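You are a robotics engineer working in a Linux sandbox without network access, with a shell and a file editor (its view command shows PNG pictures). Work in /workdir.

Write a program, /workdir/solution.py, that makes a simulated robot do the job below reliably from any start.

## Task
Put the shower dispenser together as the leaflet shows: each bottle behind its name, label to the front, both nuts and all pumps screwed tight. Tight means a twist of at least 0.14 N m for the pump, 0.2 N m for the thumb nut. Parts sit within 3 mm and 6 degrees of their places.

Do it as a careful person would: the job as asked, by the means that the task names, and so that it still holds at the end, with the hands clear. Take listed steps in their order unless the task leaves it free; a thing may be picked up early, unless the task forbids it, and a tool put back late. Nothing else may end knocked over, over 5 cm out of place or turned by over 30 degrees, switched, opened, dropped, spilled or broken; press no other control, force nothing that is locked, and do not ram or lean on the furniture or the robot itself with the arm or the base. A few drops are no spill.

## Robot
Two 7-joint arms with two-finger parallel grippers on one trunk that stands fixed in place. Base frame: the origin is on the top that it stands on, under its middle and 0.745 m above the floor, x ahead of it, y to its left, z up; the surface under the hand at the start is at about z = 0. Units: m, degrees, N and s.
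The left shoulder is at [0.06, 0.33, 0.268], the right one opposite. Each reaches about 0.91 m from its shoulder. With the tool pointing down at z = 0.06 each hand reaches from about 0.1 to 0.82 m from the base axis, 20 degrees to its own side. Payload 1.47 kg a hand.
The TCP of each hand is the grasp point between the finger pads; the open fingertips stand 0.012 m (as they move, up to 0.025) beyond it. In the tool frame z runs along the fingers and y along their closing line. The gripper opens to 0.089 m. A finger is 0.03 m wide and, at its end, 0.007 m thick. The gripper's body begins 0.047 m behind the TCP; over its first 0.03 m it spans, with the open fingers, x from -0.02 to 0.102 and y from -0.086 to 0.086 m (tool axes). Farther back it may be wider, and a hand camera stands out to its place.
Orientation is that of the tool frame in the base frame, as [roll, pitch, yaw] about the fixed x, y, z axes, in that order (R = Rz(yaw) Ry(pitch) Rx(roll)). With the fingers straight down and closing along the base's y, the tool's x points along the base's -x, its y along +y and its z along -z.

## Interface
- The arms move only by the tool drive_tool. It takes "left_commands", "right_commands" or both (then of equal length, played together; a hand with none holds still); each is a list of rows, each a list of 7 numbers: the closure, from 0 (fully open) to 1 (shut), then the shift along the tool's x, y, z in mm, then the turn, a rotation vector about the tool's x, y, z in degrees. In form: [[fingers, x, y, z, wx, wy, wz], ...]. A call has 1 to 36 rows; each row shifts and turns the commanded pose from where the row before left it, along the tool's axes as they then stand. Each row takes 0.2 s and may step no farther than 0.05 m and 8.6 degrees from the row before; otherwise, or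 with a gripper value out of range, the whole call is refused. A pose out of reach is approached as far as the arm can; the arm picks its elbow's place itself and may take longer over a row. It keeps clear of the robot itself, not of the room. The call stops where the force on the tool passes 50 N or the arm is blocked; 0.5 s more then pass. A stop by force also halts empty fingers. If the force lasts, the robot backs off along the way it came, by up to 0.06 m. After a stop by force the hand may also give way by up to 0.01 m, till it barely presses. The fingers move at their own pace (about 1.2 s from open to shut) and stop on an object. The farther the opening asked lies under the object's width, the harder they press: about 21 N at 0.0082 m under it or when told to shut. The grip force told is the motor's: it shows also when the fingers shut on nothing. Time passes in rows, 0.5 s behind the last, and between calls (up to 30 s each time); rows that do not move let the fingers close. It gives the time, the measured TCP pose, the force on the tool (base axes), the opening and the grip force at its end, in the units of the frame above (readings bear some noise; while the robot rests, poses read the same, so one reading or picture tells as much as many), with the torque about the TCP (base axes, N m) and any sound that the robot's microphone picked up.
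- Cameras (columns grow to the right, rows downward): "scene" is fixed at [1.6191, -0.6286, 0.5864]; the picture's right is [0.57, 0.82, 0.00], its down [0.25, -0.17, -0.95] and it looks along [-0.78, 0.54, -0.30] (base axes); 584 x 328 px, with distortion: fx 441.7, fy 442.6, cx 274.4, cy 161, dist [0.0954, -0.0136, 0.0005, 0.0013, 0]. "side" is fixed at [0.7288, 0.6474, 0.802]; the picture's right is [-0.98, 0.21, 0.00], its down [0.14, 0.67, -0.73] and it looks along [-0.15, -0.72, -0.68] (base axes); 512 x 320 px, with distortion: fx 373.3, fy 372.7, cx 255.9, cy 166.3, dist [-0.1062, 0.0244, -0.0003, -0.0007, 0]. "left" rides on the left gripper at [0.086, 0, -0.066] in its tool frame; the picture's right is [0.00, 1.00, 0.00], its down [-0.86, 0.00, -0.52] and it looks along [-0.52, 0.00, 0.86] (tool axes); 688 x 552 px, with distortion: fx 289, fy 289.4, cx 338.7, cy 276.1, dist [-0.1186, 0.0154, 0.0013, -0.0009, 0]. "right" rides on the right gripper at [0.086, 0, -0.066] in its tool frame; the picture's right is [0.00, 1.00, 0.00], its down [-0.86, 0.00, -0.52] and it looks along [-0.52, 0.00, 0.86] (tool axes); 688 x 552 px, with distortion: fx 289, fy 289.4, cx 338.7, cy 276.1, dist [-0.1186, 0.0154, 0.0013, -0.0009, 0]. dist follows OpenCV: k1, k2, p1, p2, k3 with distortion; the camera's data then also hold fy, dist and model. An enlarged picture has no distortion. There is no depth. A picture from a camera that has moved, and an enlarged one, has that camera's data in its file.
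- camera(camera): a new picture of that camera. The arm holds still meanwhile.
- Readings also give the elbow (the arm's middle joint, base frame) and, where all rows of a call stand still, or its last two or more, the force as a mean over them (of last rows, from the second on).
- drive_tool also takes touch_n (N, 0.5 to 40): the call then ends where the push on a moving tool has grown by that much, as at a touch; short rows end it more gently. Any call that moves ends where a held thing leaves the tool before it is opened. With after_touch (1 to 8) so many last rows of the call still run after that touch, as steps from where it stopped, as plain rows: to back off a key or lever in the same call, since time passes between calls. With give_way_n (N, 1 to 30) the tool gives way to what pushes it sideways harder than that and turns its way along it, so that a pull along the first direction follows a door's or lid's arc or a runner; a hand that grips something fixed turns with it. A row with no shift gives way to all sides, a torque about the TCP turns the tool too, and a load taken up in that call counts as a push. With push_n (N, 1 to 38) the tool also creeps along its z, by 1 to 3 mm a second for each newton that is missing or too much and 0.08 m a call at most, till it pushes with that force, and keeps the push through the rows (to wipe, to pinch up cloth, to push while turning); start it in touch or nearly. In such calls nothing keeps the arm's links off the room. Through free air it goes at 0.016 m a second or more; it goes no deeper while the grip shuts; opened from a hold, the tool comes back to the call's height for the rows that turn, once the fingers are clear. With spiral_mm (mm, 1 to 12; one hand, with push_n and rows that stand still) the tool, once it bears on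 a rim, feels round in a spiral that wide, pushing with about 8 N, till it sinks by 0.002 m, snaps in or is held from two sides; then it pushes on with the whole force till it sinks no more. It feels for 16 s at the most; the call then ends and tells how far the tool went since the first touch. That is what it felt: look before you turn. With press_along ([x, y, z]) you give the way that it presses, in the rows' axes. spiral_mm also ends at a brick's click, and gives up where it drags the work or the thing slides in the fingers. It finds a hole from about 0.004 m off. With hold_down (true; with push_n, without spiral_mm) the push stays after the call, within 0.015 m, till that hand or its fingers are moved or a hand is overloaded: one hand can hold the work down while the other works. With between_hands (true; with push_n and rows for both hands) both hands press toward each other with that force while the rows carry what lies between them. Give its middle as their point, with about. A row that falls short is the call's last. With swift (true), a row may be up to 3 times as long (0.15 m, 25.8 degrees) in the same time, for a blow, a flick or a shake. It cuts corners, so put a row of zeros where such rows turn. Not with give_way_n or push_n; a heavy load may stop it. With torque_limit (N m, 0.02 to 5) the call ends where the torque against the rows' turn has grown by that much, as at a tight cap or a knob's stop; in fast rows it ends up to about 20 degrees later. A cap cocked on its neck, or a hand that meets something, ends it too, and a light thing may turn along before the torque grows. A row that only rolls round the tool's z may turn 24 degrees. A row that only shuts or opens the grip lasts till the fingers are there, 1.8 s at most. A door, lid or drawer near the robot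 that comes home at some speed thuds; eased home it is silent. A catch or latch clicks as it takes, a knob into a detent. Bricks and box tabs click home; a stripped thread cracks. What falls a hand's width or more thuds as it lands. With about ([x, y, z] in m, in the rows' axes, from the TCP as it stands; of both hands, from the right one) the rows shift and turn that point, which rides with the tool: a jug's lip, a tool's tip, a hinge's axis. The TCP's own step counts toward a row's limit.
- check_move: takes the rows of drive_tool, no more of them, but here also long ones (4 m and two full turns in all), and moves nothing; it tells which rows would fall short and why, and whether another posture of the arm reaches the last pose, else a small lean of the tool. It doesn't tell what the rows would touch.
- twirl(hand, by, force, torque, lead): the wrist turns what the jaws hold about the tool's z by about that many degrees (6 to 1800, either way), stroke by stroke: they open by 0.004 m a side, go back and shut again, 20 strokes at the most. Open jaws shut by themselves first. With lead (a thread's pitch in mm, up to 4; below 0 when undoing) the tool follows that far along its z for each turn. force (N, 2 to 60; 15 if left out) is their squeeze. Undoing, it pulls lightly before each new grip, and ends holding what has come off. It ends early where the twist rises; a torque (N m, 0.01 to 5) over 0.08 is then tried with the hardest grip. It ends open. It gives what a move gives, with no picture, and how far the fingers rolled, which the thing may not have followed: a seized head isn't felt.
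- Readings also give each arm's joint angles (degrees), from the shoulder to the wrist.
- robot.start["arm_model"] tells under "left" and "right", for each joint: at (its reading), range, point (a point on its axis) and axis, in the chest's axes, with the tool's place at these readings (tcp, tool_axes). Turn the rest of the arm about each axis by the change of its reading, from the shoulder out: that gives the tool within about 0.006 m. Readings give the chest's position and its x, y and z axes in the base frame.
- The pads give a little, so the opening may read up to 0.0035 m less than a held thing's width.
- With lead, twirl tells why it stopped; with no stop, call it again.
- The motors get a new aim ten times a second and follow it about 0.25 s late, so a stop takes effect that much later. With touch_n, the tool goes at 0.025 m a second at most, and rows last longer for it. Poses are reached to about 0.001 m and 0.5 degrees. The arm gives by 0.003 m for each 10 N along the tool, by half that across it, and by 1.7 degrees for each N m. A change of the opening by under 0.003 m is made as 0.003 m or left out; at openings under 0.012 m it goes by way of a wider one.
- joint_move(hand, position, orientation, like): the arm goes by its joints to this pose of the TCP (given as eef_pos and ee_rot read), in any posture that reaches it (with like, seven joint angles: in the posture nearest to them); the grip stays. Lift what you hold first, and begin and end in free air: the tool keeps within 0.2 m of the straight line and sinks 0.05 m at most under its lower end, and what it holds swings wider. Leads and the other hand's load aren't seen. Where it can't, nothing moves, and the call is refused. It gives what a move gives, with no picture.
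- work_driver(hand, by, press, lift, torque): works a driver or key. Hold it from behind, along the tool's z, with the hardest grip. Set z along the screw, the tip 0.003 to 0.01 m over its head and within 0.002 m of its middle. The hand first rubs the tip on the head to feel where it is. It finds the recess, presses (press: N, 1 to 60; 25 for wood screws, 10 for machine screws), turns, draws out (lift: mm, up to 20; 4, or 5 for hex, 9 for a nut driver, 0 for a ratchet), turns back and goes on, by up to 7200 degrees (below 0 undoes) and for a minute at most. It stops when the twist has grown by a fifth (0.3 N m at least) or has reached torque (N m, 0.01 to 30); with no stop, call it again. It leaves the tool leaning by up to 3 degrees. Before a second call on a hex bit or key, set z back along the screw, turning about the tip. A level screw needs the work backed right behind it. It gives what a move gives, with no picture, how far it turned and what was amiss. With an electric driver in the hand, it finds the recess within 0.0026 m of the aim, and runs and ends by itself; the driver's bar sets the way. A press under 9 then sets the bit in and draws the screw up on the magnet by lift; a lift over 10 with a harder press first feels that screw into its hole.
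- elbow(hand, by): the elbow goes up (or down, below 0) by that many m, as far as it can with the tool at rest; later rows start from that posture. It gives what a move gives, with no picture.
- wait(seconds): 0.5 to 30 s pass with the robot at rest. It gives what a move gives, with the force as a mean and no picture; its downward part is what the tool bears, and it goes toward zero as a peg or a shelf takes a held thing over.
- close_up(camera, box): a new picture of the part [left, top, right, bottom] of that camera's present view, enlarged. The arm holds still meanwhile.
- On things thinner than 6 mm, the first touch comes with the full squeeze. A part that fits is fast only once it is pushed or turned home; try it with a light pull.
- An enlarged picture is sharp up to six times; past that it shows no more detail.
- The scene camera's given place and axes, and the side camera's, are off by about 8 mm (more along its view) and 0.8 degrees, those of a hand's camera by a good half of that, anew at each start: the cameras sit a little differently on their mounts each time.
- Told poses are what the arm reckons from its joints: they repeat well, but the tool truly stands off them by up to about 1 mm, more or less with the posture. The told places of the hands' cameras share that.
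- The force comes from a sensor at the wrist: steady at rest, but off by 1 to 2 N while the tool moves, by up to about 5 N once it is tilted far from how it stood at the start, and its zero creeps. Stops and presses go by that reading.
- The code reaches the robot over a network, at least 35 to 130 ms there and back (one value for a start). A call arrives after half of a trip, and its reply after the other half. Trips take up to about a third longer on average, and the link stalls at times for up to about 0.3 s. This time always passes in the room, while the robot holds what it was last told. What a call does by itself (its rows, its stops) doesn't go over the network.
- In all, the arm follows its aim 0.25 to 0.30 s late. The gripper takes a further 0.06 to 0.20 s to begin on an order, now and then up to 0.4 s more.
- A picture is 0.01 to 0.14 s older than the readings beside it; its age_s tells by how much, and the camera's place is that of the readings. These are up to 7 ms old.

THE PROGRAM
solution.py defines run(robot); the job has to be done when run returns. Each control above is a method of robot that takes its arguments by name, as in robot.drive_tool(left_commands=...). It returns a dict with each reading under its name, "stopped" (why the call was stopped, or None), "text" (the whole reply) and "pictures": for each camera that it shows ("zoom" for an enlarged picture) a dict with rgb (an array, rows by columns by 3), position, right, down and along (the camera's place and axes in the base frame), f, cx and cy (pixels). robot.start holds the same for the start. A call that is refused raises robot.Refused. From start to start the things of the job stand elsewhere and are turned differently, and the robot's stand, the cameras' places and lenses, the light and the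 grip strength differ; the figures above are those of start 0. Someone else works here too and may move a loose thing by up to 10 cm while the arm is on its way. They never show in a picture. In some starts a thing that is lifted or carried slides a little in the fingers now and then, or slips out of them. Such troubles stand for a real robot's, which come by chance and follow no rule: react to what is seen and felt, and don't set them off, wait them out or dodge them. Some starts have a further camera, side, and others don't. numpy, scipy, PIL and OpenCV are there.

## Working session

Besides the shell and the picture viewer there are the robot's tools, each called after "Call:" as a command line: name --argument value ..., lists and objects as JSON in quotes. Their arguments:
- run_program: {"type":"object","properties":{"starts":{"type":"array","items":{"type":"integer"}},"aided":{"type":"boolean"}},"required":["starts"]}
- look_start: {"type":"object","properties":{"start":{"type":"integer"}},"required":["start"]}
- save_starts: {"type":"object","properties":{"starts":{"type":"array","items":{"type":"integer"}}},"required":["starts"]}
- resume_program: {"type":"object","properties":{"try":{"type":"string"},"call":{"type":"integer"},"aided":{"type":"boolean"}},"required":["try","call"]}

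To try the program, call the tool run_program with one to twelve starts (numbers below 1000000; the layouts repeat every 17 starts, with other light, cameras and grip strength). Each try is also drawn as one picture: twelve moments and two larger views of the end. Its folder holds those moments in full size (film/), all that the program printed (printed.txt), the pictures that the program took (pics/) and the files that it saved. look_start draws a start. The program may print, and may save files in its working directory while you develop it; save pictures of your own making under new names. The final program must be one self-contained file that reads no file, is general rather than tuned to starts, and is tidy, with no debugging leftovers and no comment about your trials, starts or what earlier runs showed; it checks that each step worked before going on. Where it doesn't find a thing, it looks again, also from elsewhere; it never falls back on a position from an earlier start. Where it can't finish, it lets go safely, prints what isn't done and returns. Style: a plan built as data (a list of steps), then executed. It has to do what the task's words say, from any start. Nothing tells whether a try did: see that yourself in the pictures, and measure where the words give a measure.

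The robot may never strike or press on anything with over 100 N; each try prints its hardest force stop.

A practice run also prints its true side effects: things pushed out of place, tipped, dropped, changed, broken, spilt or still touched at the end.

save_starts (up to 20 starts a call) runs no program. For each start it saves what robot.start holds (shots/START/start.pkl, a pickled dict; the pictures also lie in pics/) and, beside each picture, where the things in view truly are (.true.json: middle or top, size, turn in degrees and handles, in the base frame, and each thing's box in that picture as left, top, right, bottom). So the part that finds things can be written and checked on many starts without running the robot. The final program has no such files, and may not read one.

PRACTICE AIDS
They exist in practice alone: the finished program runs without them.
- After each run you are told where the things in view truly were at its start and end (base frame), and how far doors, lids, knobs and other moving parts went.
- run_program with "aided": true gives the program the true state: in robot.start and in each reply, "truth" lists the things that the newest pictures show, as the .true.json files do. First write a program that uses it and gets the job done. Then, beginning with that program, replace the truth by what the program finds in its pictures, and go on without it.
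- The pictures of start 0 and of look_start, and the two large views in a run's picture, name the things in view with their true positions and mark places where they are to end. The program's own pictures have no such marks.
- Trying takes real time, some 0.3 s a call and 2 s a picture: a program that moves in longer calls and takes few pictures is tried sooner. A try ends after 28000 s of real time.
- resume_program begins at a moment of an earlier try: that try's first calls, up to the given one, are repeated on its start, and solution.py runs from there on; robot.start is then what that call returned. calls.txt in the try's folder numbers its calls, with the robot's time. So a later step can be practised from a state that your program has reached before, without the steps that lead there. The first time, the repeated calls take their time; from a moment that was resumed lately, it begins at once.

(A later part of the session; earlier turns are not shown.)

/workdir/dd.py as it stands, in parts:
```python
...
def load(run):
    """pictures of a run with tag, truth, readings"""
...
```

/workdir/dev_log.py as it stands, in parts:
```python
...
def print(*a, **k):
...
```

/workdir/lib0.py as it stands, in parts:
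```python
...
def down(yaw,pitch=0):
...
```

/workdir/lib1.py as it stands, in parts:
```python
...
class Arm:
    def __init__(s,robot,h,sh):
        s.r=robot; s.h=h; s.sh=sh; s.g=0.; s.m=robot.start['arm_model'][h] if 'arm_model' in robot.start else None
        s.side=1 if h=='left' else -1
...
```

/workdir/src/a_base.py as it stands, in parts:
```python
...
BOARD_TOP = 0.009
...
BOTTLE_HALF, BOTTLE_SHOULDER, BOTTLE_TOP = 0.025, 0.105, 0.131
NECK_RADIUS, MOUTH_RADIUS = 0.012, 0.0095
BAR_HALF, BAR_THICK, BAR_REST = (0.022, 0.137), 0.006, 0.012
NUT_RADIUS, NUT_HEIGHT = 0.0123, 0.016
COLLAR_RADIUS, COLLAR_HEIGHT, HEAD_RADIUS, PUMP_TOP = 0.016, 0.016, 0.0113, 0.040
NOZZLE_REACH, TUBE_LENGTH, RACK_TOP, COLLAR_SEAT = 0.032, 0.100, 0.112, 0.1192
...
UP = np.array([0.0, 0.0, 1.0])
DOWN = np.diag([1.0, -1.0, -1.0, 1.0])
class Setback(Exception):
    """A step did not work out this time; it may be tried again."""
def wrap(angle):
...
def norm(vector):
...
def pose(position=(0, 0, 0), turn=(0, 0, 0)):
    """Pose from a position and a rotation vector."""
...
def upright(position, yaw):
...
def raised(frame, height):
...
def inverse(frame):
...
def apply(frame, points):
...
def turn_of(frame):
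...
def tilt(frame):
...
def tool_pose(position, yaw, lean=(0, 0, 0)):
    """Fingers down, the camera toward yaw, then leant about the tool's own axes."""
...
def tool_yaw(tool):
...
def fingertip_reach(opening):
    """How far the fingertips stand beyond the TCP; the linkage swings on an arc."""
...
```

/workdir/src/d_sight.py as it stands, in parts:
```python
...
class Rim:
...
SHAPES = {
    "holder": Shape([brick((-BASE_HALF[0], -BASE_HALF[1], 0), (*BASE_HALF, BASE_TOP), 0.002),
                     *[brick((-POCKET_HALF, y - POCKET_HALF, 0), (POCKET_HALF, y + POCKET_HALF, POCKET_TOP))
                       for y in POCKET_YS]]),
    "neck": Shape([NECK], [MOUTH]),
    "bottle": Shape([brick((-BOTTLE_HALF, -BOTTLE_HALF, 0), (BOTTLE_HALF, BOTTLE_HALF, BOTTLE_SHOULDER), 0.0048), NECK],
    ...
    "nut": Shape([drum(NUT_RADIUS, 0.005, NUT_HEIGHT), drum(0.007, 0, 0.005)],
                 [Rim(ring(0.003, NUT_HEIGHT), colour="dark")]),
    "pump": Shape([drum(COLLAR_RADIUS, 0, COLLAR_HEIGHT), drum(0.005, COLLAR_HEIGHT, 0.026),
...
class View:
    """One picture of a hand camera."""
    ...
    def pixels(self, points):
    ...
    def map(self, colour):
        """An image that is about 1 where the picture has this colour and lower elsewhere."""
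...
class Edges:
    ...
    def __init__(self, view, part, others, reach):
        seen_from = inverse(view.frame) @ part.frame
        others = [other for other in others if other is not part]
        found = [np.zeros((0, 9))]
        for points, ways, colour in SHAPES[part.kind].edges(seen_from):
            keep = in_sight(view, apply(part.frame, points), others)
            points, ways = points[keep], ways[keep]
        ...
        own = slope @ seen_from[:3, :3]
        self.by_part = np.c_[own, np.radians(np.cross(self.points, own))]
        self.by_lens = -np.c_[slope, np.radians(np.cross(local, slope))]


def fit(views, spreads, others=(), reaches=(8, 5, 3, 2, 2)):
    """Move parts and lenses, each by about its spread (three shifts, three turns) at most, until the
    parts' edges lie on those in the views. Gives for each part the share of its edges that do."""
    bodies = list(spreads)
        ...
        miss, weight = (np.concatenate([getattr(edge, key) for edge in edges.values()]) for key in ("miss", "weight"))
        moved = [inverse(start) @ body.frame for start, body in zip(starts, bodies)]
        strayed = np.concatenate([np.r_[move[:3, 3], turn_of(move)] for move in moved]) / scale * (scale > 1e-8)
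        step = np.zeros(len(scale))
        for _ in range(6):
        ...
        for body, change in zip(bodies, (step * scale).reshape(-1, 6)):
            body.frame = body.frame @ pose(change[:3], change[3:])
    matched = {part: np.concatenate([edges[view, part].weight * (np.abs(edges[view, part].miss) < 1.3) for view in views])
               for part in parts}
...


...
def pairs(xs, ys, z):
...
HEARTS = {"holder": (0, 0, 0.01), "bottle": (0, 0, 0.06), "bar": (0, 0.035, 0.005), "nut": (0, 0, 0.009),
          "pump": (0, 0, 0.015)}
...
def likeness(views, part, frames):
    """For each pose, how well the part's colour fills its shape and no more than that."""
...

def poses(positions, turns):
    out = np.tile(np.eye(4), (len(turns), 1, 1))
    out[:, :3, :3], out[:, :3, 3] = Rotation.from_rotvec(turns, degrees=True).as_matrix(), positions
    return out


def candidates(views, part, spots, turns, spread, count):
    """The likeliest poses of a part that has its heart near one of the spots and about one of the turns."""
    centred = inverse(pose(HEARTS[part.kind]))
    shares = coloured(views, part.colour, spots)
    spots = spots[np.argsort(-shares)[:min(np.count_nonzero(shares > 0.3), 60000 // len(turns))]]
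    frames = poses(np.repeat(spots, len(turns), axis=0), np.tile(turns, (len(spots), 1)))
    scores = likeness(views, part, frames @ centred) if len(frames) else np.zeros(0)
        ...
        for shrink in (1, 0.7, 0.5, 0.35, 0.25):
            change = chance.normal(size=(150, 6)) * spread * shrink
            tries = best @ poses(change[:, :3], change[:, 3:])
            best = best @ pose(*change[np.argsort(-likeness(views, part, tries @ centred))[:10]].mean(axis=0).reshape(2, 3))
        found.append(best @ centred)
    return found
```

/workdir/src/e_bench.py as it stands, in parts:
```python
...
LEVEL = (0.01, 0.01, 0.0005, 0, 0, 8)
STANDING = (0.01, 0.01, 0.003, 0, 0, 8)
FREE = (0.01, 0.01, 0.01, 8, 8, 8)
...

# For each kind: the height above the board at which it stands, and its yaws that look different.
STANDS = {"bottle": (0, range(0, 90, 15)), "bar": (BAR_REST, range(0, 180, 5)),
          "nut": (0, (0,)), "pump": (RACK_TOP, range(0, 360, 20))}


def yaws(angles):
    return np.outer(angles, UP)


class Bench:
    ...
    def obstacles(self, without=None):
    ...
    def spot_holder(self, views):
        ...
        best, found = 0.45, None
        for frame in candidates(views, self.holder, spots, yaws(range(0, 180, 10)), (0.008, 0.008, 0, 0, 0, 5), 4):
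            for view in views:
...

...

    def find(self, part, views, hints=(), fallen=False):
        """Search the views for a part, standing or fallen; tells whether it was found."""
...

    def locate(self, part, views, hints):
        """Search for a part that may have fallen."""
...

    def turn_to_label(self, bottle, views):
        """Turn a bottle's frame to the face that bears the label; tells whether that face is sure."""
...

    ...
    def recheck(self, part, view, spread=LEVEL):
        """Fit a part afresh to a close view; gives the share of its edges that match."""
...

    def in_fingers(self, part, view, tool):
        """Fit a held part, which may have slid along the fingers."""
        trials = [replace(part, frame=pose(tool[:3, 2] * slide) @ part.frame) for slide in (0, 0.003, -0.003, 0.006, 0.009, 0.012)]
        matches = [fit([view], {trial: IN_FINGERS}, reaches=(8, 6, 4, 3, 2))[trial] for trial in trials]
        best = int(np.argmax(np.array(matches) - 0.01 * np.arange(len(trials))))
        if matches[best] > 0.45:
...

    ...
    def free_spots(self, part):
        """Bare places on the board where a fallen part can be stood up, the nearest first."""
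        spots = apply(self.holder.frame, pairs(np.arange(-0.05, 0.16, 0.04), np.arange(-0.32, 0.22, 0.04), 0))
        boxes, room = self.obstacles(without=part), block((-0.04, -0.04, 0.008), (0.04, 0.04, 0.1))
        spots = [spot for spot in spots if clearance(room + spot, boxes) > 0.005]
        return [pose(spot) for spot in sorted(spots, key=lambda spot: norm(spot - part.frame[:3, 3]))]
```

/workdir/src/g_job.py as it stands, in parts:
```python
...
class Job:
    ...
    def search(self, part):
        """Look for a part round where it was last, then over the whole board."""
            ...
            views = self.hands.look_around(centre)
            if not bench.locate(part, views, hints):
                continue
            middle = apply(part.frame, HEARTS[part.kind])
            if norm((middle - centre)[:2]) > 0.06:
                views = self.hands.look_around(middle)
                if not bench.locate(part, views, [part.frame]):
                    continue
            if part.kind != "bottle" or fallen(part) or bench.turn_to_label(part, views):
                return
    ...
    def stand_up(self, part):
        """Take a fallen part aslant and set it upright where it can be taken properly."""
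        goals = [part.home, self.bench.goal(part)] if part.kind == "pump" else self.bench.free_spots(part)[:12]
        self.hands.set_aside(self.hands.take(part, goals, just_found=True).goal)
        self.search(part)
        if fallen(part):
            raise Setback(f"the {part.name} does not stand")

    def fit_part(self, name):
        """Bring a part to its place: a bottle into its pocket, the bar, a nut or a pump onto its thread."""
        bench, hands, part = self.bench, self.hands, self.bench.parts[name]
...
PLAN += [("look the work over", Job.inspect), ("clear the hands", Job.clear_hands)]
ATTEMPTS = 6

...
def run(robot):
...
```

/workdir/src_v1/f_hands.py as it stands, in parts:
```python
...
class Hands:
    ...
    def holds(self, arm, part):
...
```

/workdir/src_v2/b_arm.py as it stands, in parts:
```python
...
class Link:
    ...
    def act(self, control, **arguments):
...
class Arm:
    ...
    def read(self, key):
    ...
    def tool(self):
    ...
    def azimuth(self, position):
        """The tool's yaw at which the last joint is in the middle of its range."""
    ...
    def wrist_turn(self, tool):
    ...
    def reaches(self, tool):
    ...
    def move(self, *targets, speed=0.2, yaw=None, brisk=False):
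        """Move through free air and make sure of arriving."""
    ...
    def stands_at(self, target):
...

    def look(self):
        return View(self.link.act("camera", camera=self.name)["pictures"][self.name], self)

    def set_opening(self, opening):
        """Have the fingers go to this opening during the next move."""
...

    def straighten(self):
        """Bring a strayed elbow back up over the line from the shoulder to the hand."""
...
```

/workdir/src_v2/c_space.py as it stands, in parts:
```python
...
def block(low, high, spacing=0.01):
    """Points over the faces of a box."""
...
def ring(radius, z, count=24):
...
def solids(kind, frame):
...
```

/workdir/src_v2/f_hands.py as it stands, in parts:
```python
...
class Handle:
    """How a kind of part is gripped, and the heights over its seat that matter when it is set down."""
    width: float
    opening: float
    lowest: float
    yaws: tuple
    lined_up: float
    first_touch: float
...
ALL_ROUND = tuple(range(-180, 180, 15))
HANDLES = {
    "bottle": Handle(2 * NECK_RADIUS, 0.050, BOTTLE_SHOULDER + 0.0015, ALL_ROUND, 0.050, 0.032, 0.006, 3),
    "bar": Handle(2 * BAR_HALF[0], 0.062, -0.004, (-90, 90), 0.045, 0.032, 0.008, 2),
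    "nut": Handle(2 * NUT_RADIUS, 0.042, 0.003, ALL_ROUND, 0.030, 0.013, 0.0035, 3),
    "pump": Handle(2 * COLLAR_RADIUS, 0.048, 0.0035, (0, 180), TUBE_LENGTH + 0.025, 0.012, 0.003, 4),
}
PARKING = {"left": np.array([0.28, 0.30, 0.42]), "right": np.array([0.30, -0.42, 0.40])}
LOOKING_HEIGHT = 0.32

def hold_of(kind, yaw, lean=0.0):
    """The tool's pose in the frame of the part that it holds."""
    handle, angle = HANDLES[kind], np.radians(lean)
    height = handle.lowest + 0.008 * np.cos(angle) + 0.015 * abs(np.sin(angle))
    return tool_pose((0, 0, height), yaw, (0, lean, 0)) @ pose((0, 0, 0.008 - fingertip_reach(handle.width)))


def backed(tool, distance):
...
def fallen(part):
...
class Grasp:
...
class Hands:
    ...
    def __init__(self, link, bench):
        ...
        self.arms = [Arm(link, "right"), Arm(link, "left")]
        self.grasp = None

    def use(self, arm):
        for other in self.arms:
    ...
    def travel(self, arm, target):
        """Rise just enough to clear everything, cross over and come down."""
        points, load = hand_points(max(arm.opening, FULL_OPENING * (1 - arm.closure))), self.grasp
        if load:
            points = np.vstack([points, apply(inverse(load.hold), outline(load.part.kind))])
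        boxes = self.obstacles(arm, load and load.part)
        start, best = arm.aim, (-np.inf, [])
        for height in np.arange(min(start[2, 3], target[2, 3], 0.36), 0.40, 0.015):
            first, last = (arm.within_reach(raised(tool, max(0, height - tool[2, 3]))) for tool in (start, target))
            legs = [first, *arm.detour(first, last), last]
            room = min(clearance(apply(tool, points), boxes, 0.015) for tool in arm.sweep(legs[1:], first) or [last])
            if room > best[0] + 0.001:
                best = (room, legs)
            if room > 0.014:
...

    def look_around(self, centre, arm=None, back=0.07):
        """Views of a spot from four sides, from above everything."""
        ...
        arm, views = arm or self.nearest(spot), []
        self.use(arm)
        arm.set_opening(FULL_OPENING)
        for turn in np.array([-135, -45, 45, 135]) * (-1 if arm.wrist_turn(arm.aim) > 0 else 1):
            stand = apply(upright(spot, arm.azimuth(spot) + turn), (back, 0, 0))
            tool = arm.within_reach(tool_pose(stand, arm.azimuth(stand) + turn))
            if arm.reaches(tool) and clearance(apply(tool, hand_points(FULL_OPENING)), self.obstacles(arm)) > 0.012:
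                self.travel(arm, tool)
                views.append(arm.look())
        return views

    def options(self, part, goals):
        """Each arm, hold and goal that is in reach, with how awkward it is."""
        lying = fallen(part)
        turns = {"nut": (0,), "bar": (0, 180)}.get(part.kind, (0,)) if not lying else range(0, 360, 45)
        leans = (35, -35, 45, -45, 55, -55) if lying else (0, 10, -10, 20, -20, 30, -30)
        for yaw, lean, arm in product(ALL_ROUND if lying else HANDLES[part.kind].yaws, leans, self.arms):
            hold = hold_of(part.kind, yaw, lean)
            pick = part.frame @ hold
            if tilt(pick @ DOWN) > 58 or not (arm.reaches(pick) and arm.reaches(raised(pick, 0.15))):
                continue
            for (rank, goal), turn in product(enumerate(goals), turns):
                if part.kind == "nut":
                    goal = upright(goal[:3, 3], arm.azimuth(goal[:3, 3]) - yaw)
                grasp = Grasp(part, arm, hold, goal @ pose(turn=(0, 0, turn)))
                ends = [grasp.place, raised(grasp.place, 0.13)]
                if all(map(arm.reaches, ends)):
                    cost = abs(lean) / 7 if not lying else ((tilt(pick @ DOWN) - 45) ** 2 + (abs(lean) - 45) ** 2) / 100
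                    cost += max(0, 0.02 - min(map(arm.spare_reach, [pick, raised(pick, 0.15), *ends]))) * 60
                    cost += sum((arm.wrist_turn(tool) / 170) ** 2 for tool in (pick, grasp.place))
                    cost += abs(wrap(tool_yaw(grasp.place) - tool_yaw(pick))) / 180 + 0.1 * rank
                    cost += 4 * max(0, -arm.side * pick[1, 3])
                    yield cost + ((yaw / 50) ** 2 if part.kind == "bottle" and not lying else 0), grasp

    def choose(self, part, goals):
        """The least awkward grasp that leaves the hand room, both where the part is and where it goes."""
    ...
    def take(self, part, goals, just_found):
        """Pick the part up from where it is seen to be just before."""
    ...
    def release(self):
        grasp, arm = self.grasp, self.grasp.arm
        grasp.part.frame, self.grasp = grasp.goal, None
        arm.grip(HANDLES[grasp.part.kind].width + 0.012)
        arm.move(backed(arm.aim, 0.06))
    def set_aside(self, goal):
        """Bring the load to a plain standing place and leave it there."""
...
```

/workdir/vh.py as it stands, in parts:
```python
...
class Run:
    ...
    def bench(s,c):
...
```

View /workdir/v/a.png

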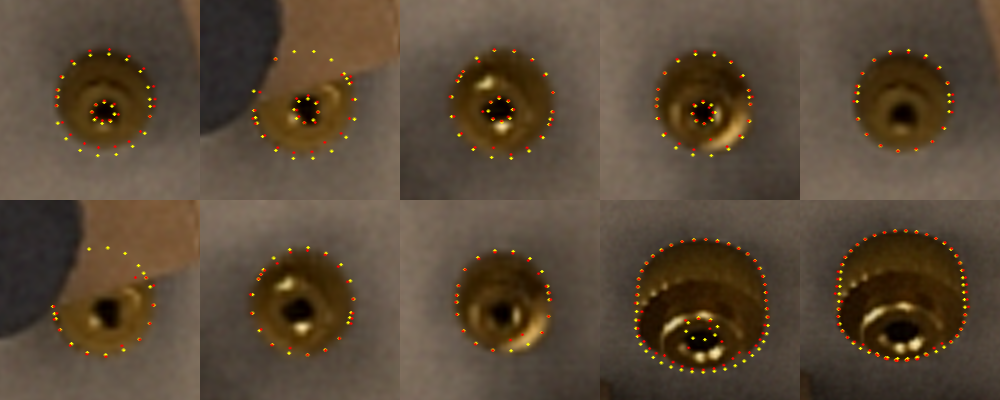

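```bash
cd /workdir && python3 - <<'EOF'
import pickle
s=pickle.load(open('/workdir/shots/0/start.pkl','rb')); print(s['arm_model']['left']['range'])
def sub(path, old, new):
    s=open(path).read(); assert s.count(old)==1, (path, old, s.count(old)); open(path,'w').write(s.replace(old,new))
b='src/b_arm.py'
sub(b,'''    def look(self):
        return View(self.link.act("camera", camera=self.name)["pictures"][self.name], self)
''','''    def look(self, at=None, zoom=1):
        """A picture of the hand's camera, enlarged round a point if asked."""
        view = View(self.link.act("camera", camera=self.name)["pictures"][self.name], self)
        if zoom == 1:
            return view
        size = np.array(view.rgb.shape[1::-1])
        half = size / zoom / 2
        middle = np.clip(view.pixels(at), half, size - half)
        box = [int(edge) for edge in (*(middle - half), *(middle + half))]
        return View(self.link.act("close_up", camera=self.name, box=box)["pictures"]["zoom"], self)
''')
s=open(b).read(); i=s.index('    def straighten(self):')
open(b,'w').write(s[:i]+'''    def swing(self, tool):
        """Go by the joints, into the posture that has the elbow up over the line from the shoulder to the hand."""
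        like = [-self.side * self.azimuth(tool[:3, 3]), 10, 0, 90, 0, 80, self.side * self.wrist_turn(tool)]
        self.run("joint_move", hand=self.name, position=tool[:3, 3].tolist(), like=[float(angle) for angle in like],
                 orientation=Rotation.from_matrix(tool[:3, :3]).as_euler("xyz", degrees=True).tolist())

    @property
    def strayed(self):
        return abs(self.read("joint angles")[2]) > 25
''')

d='src/d_sight.py'
sub(d,'''                 [Rim(ring(0.003, NUT_HEIGHT), colour="dark")]),''','''                 [Rim(ring(0.003, NUT_HEIGHT), colour="dark"), Rim(ring(0.003, 0)[::-1], (0, 0, -1), "dark")]),''')
sub(d,'''        self.by_part = np.c_[own, np.radians(np.cross(self.points, own))]
''','''        self.by_part = np.hstack([rate @ part.frame[:3, :3].T for rate in (own, np.radians(np.cross(self.points, own)))])
''')
sub(d,'''    """Move parts and lenses, each by about its spread (three shifts, three turns) at most, until the
    parts' edges lie on those in the views. Gives for each part the share of its edges that do."""''',
'''    """Move parts and lenses, each by about its spread (three shifts, three turns, in the base's axes) at
    most, until the parts' edges lie on those in the views. Gives for each part the share of its edges that do."""''')
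sub(d,'''        moved = [inverse(start) @ body.frame for start, body in zip(starts, bodies)]
        strayed = np.concatenate([np.r_[move[:3, 3], turn_of(move)] for move in moved]) / scale * (scale > 1e-8)
''','''        strayed = np.concatenate([np.r_[(body.frame - start)[:3, 3], turn_of(body.frame @ inverse(start))]
                                  for start, body in zip(starts, bodies)]) / scale * (scale > 1e-8)
''')
sub(d,'''            body.frame = body.frame @ pose(change[:3], change[3:])
''','''            body.frame = nudged(body.frame, change[None])[0]
''')
sub(d,'''def fit(views, spreads''','''def poses(positions, turns):
    out = np.tile(np.eye(4), (len(turns), 1, 1))
    out[:, :3, :3], out[:, :3, 3] = Rotation.from_rotvec(turns, degrees=True).as_matrix(), positions
    return out


def nudged(frame, changes):
    """The frame, shifted and turned on the spot by each of the changes."""
    return poses(frame[:3, 3] + changes[:, :3], changes[:, 3:]) @ pose(-frame[:3, 3]) @ frame


def fit(views, spreads''')
sub(d,'''def poses(positions, turns):
    out = np.tile(np.eye(4), (len(turns), 1, 1))
    out[:, :3, :3], out[:, :3, 3] = Rotation.from_rotvec(turns, degrees=True).as_matrix(), positions
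    return out


def candidates''','''def candidates''')
sub(d,'''            change = chance.normal(size=(150, 6)) * spread * shrink
            tries = best @ poses(change[:, :3], change[:, 3:])
            best = best @ pose(*change[np.argsort(-likeness(views, part, tries @ centred))[:10]].mean(axis=0).reshape(2, 3))
''','''            changes = chance.normal(size=(150, 6)) * spread * shrink
            likeliest = np.argsort(-likeness(views, part, nudged(best, changes) @ centred))[:10]
            best = nudged(best, changes[likeliest].mean(axis=0, keepdims=True))[0]
''')

e='src/e_bench.py'
sub(e,'''# For each kind: the height above the board at which it stands, and its yaws that look different.
STANDS = {"bottle": (0, range(0, 90, 15)), "bar": (BAR_REST, range(0, 180, 5)),
          "nut": (0, (0,)), "pump": (RACK_TOP, range(0, 360, 20))}


def yaws(angles):
    return np.outer(angles, UP)
''','''LYING = (0.01, 0.01, 0.002, 2, 2, 8)
ZOOMS = {"bottle": 1, "bar": 1, "nut": 3, "pump": 2}


def yaws(step, span=360, spin=0, tip=0):
    """Rotation vectors of a part that is spun about its axis, tipped over, and turned to each yaw."""
    angles = [(yaw, tip, spin) for yaw in range(0, span, step)]
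    return Rotation.from_euler("ZYZ", angles, degrees=True).as_rotvec(degrees=True)


# The ways in which each kind comes to rest, the proper one first: its heart's height over the board, and its turns.
RESTS = {
    "bottle": [(0.06, yaws(15, 90)), (BOTTLE_HALF, yaws(15, tip=90))],
    "bar": [(BAR_REST + 0.005, yaws(5, 180)), (0.005, yaws(5, 180))],
    "nut": [(0.009, yaws(360)), (0.007, yaws(360, tip=180)), (NUT_RADIUS, yaws(30, tip=90)), (0.0114, yaws(30, tip=42))],
    "pump": [(RACK_TOP + 0.015, yaws(20)), (0.016, yaws(20, spin=60, tip=90)), (0.016, yaws(20, spin=-60, tip=90))],
}


def upside_down(height):
    return pose((0, 0, height), (180, 0, 0))
''')
sub(e,'yaws(range(0, 180, 10))','yaws(10, 180)')
s=open(e).read(); i=s.index('    def find(self, part'); j=s.index('    def turn_to_label')
open(e,'w').write(s[:i]+'''    def best_fit(self, part, views, frames, spread=None):
        """Fit the part from each of the poses; gives how well the best one does, and where it ends."""
        best = (0, None)
        for frame in frames:
            trial = replace(part, frame=frame)
            if part.kind == "bar" and tilt(frame) > 90:
                trial.frame = frame @ upside_down(BAR_THICK)
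            if part.kind == "bottle":
                self.turn_to_label(trial, views)
            score = fit(views, {trial: spread or (LYING if tilt(frame) > 2 else STANDING)}, self.known)[trial]
            score += likeness(views, trial, trial.frame[None])[0] if score > 0.55 else 0
            best = max(best, (score, trial.frame), key=lambda result: result[0])
        return best

    def find(self, part, views, hints=(), fallen=False):
        """Search the views for a part that stands or, if allowed for, has fallen; tells whether it was found."""
        part.frame, frames = None, list(hints)
        spread = (0.005, 0.005, 0, 0, 0, 3 if part.kind == "bar" else 10)
        for height, turns in RESTS[part.kind][:None if fallen else 1]:
            frames += candidates(views, part, self.spots(part, height), turns, spread, 3)
        score, frame = self.best_fit(part, views, frames)
        if fallen and score < 1.45:
            spots, turns = self.spots(part, np.arange(0, 0.16, 0.008)), Rotation.random(500, random_state=0)
            frames = candidates(views, part, spots, turns.as_rotvec(degrees=True), (0.005,) * 3 + (12,) * 3, 8)
            askew = self.best_fit(part, views, frames + [frame] * (frame is not None), FREE)
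            if askew[0] > score + 0.05:
                score, frame = askew
        part.frame = frame if score > 1.05 else None
        return score > 1.05

'''+s[j:])
sub(e,'''    def in_fingers(self, part, view, tool):
        """Fit a held part, which may have slid along the fingers."""
        trials = [replace(part, frame=pose(tool[:3, 2] * slide) @ part.frame) for slide in (0, 0.003, -0.003, 0.006, 0.009, 0.012)]
''','''    def in_fingers(self, part, view, tool):
        """Fit a held part, which may have slid along the fingers."""
        trials = [replace(part, frame=pose(tool[:3, 2] * slide) @ part.frame)
                  for slide in (0, 0.003, -0.003, 0.006, 0.009, 0.012)]
''')
sub(e,'''        boxes, room = self.obstacles(without=part), block((-0.04, -0.04, 0.008), (0.04, 0.04, 0.1))
''','''        boxes = self.obstacles(without=part) + solids("bar", self.parts["locking bar"].home)
        room = np.array(list(product(*[np.linspace(-0.04, 0.04, 5)] * 2, (0.008, 0.015, 0.03, 0.06, 0.1))))
''')

f='src/f_hands.py'
sub(f,'''    """How a kind of part is gripped, and the heights over its seat that matter when it is set down."""
    width: float
    opening: float
    lowest: float
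    yaws: tuple
''','''    """How a kind of part is gripped, standing and fallen, and the heights over its seat that matter when it is set down."""
    width: float
    opening: float
    lowest: float
    yaws: tuple
    lowest_aslant: float
    slants: tuple
''')
sub(f,'''    "bottle": Handle(2 * NECK_RADIUS, 0.050, BOTTLE_SHOULDER + 0.0015, ALL_ROUND, 0.050, 0.032, 0.006, 3),
    "bar": Handle(2 * BAR_HALF[0], 0.062, -0.004, (-90, 90), 0.045, 0.032, 0.008, 2),
    "nut": Handle(2 * NUT_RADIUS, 0.042, 0.003, ALL_ROUND, 0.030, 0.013, 0.0035, 3),
    "pump": Handle(2 * COLLAR_RADIUS, 0.048, 0.0035, (0, 180), TUBE_LENGTH + 0.025, 0.012, 0.003, 4),
''','''    "bottle": Handle(2 * NECK_RADIUS, 0.050, 0.1065, ALL_ROUND, 0.107, (45, 35, 55), 0.050, 0.032, 0.006, 3),
    "bar": Handle(2 * BAR_HALF[0], 0.062, -0.004, (-90, 90), 0, (), 0.045, 0.032, 0.008, 2),
    "nut": Handle(2 * NUT_RADIUS, 0.042, 0.003, ALL_ROUND, 0.001, (30, 60, 20), 0.030, 0.013, 0.0035, 3),
    "pump": Handle(2 * COLLAR_RADIUS, 0.048, 0.0035, (0, 180), -0.003, (45, 35, 55), 0.125, 0.012, 0.003, 4),
''')
sub(f,'''def hold_of(kind, yaw, lean=0.0):
    """The tool's pose in the frame of the part that it holds."""
    handle, angle = HANDLES[kind], np.radians(lean)
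    height = handle.lowest + 0.008 * np.cos(angle) + 0.015 * abs(np.sin(angle))
    return tool_pose((0, 0, height), yaw, (0, lean, 0)) @ pose((0, 0, 0.008 - fingertip_reach(handle.width)))
''','''def hold_of(kind, yaw, lean=0.0, aslant=False):
    """The tool's pose in the frame of the part that it holds."""
    handle, angle = HANDLES[kind], np.radians(lean)
    height = (handle.lowest_aslant if aslant else handle.lowest) + 0.008 * np.cos(angle) + 0.015 * abs(np.sin(angle))
    return tool_pose((0, 0, height), yaw, (0, lean, 0)) @ pose((0, 0, 0.008 - fingertip_reach(handle.width)))


def holds_of(part):
    """Ways to hold a part as it rests: how awkward each is, the hold, and how the part is then to be set down."""
    handle = HANDLES[part.kind]
    if not fallen(part):
        for yaw, lean in product(handle.yaws, (0, 10, -10, 20, -20, 30, -30)):
            yield abs(lean) / 7 + (yaw / 50) ** 2 * (part.kind == "bottle"), hold_of(part.kind, yaw, lean), np.eye(4)
    elif part.kind == "nut" and tilt(part.frame) > 135:
        # One hold cannot turn a nut right over, so it is first laid on its side.
        flip = upside_down(NUT_HEIGHT)
        for yaw in ALL_ROUND:
            on_its_side = pose((0, 0, NUT_RADIUS), (0, 90, 0)) @ upright((0, 0, 0), -yaw) @ flip
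            yield 0, flip @ hold_of("nut", yaw, 60, aslant=True), on_its_side
    else:
        uppermost = np.degrees(np.arctan2(part.frame[2, 1], part.frame[2, 0]))
        for (rank, slant), side in product(enumerate(handle.slants), (0, 1)):
            yield 0.7 * rank, hold_of(part.kind, uppermost + 180 * side, slant * (2 * side - 1), aslant=True), np.eye(4)


def off_the_floor(part, hold):
    """The hold, raised as far as the fingertips need to clear what the part lies on."""
    floor = apply(part.frame, np.vstack(SHAPES[part.kind].pieces))[:, 2].min()
    if not fallen(part):
        floor = min(floor, BOARD_TOP)
    width = HANDLES[part.kind].width
    tips = apply(part.frame @ hold, pairs((-0.015, 0.015), (-width / 2 - 0.007, width / 2 + 0.007), fingertip_reach(width)))
    return inverse(part.frame) @ raised(part.frame @ hold, max(0, floor + 0.001 - tips[:, 2].min()))
''')
sub(f,'''        self.grasp = None

    def use(''','''        self.grasp, self.failed_picks = None, []

    def use(''')
sub(f,'''        """Rise just enough to clear everything, cross over and come down."""''','''        """Rise enough to clear everything, cross over and come down; an empty hand goes far by its joints."""''')
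sub(f,'''        start, best = arm.aim, (-np.inf, [])
        for height in np.arange(min(start[2, 3], target[2, 3], 0.36), 0.40, 0.015):
''','''        start, best = arm.aim, (-np.inf, [])
        by_joints = not load and (arm.strayed or norm((target - start)[:2, 3]) > 0.15)
        lowest = LOOKING_HEIGHT if by_joints else min(start[2, 3], target[2, 3], 0.36)
        for height in np.arange(lowest, 0.40, 0.015):
''')
sub(f,'''        if load:
            arm.move(*best[1], target, speed=0.15)
            return
        arm.move(*best[1], brisk=True, speed=0.3)
        arm.straighten()
        if not arm.stands_at(target):
            arm.move(target)
''','''        if load:
            return arm.move(*best[1], target, speed=0.15)
        if by_joints:
            arm.move(best[1][0], brisk=True, speed=0.3)
            arm.swing(best[1][-1])
        else:
            arm.move(*best[1], brisk=True, speed=0.3)
        if not arm.stands_at(target):
            arm.move(target)
''')
sub(f,'''    def look_around(self, centre, arm=None, back=0.07):''','''    def look_around(self, centre, arm=None, back=0.07, zoom=1):''')
sub(f,'''views.append(arm.look())''','''views.append(arm.look(centre, zoom))''')
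s=open(f).read(); i=s.index('    def options(self'); j=s.index('    def choose(self')
open(f,'w').write(s[:i]+'''    def options(self, part, goals):
        """Each arm, hold and goal that is in reach, with how awkward it is."""
        turns = range(0, 360, 30) if fallen(part) else (0, 180) if part.kind == "bar" else (0,)
        for (awkward, hold, setting), arm in product(holds_of(part), self.arms):
            hold = off_the_floor(part, hold)
            pick = part.frame @ hold
            if tilt(pick @ DOWN) > 66 or not (arm.reaches(pick) and arm.reaches(raised(pick, 0.15))):
                continue
            awkward += 4 * max(0, -arm.side * pick[1, 3]) + 3 * sum(
                other is arm and np.abs(failed - pick).max() < 0.3 for other, failed in self.failed_picks)
            for (rank, goal), turn in product(enumerate(goals), turns):
                if part.kind == "nut" and not fallen(part):
                    goal = upright(goal[:3, 3], arm.azimuth(goal[:3, 3]) - tool_yaw(hold))
                grasp = Grasp(part, arm, hold, goal @ pose(turn=(0, 0, turn)) @ setting)
                ends = [grasp.place, raised(grasp.place, 0.13)]
                if all(map(arm.reaches, ends)):
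                    cost = awkward + max(0, 0.02 - min(map(arm.spare_reach, [pick, raised(pick, 0.15), *ends]))) * 60
                    cost += sum((arm.wrist_turn(tool) / 170) ** 2 for tool in (pick, grasp.place))
                    yield cost + abs(wrap(tool_yaw(grasp.place) - tool_yaw(pick))) / 180 + 0.1 * rank, grasp

'''+s[j:])
sub(f,'''        self.use(arm)
        arm.set_opening(handle.opening)
        self.travel(arm, backed(part.frame @ grasp.hold, 0.075))
        match = self.bench.recheck(part, arm.look(), LEVEL if tilt(part.frame) < 2 else (0.0015,) * 3 + (2,) * 3)
''','''        self.failed_picks.append((arm, part.frame @ grasp.hold))
        self.use(arm)
        arm.set_opening(handle.opening)
        self.travel(arm, backed(part.frame @ grasp.hold, 0.075))
        match = self.bench.recheck(part, arm.look(), LEVEL if tilt(part.frame) < 2 else (0.002, 0.002, 0.0005, 1, 1, 3))
''')
sub(f,'''        grasp.part.frame, self.grasp = grasp.goal, None
''','''        grasp.part.frame, self.grasp, self.failed_picks = grasp.goal, None, []
''')

g='src/g_job.py'
sub(g,'''            if not bench.locate(part, views, hints):
                continue
            middle = apply(part.frame, HEARTS[part.kind])
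            if norm((middle - centre)[:2]) > 0.06:
                views = self.hands.look_around(middle)
                if not bench.locate(part, views, [part.frame]):
                    continue
''','''            if not bench.find(part, views, hints, fallen=True):
                continue
            middle, zoom = apply(part.frame, HEARTS[part.kind]), ZOOMS[part.kind]
            if zoom > 1 or norm((middle - centre)[:2]) > 0.06:
                views = self.hands.look_around(middle, back=0.1, zoom=zoom)
                if not bench.find(part, views, [part.frame], fallen=True):
                    continue
''')
sub(g,'''        """Take a fallen part aslant and set it upright where it can be taken properly."""
        goals = [part.home, self.bench.goal(part)] if part.kind == "pump" else self.bench.free_spots(part)[:12]
        self.hands.set_aside(self.hands.take(part, goals, just_found=True).goal)
        self.search(part)
        if fallen(part):
            raise Setback(f"the {part.name} does not stand")
''','''        """Take a fallen part aslant and set it upright where it can be taken properly."""
        for _ in range(3):
            goals = [self.bench.goal(part), part.home] if part.kind == "pump" else self.bench.free_spots(part)[:10]
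            self.hands.set_aside(self.hands.take(part, goals, just_found=True).goal)
            self.search(part)
            if not fallen(part):
                return
        raise Setback(f"the {part.name} does not stand")
''')
sub(g,'ATTEMPTS = 6','ATTEMPTS = 8')
EOF
./build.sh; grep -n "straighten\|STANDS\|locate" src/*.py
```

```text
[[-175.0, 175.0], [-116.0, 118.0], [-175.0, 175.0], [-3.0, 181.0], [-175.0, 175.0], [-95.0, 178.0], [-175.0, 175.0]]
1571 solution.py
```

```bash
cd /workdir && ls && wc -l src/*.py && cat build.sh && ls runs | tail -30
```

```text
ba0.py
build.sh
c004.npy
dd.py
dev_exp1.py
dev_exp2.py
dev_log.py
dev_noscrew.py
dev_truth_bench.py
fk.py
lg.sh
lib0.py
lib1.py
m1.py
m2.py
m3.py
mock.py
mont.py
off.py
pics
runs
shots
solution.py
src
src_v1
src_v2
st1.py
start0
t1.py
t2.py
t3.py
t4.py
t5.py
t6.py
t7.py
t8.py
truth_tab.py
v
vh.py
  118 src/a_base.py
  180 src/b_arm.py
   85 src/c_space.py
  350 src/d_sight.py
  272 src/e_bench.py
  320 src/f_hands.py
  246 src/g_job.py
 1571 total
#!/bin/bash
cd /workdir; cat src/[a-g]_*.py "$@" > solution.py; python3 -c "import ast;ast.parse(open('solution.py').read())"; python3 -m pyflakes solution.py 2>/dev/null; wc -l solution.py
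019_start10
019_start11
019_start12
019_start13
019_start14
019_start16
019_start17
019_start18
019_start19
019_start7
019_start8
019_start9
020_start0
020_start6
021_start0
022_start0
023_start0
024_start0
025_start20
025_start21
025_start22
025_start23
025_start24
025_start25
025_start26
025_start27
025_start28
025_start29
025_start30
025_start31
```

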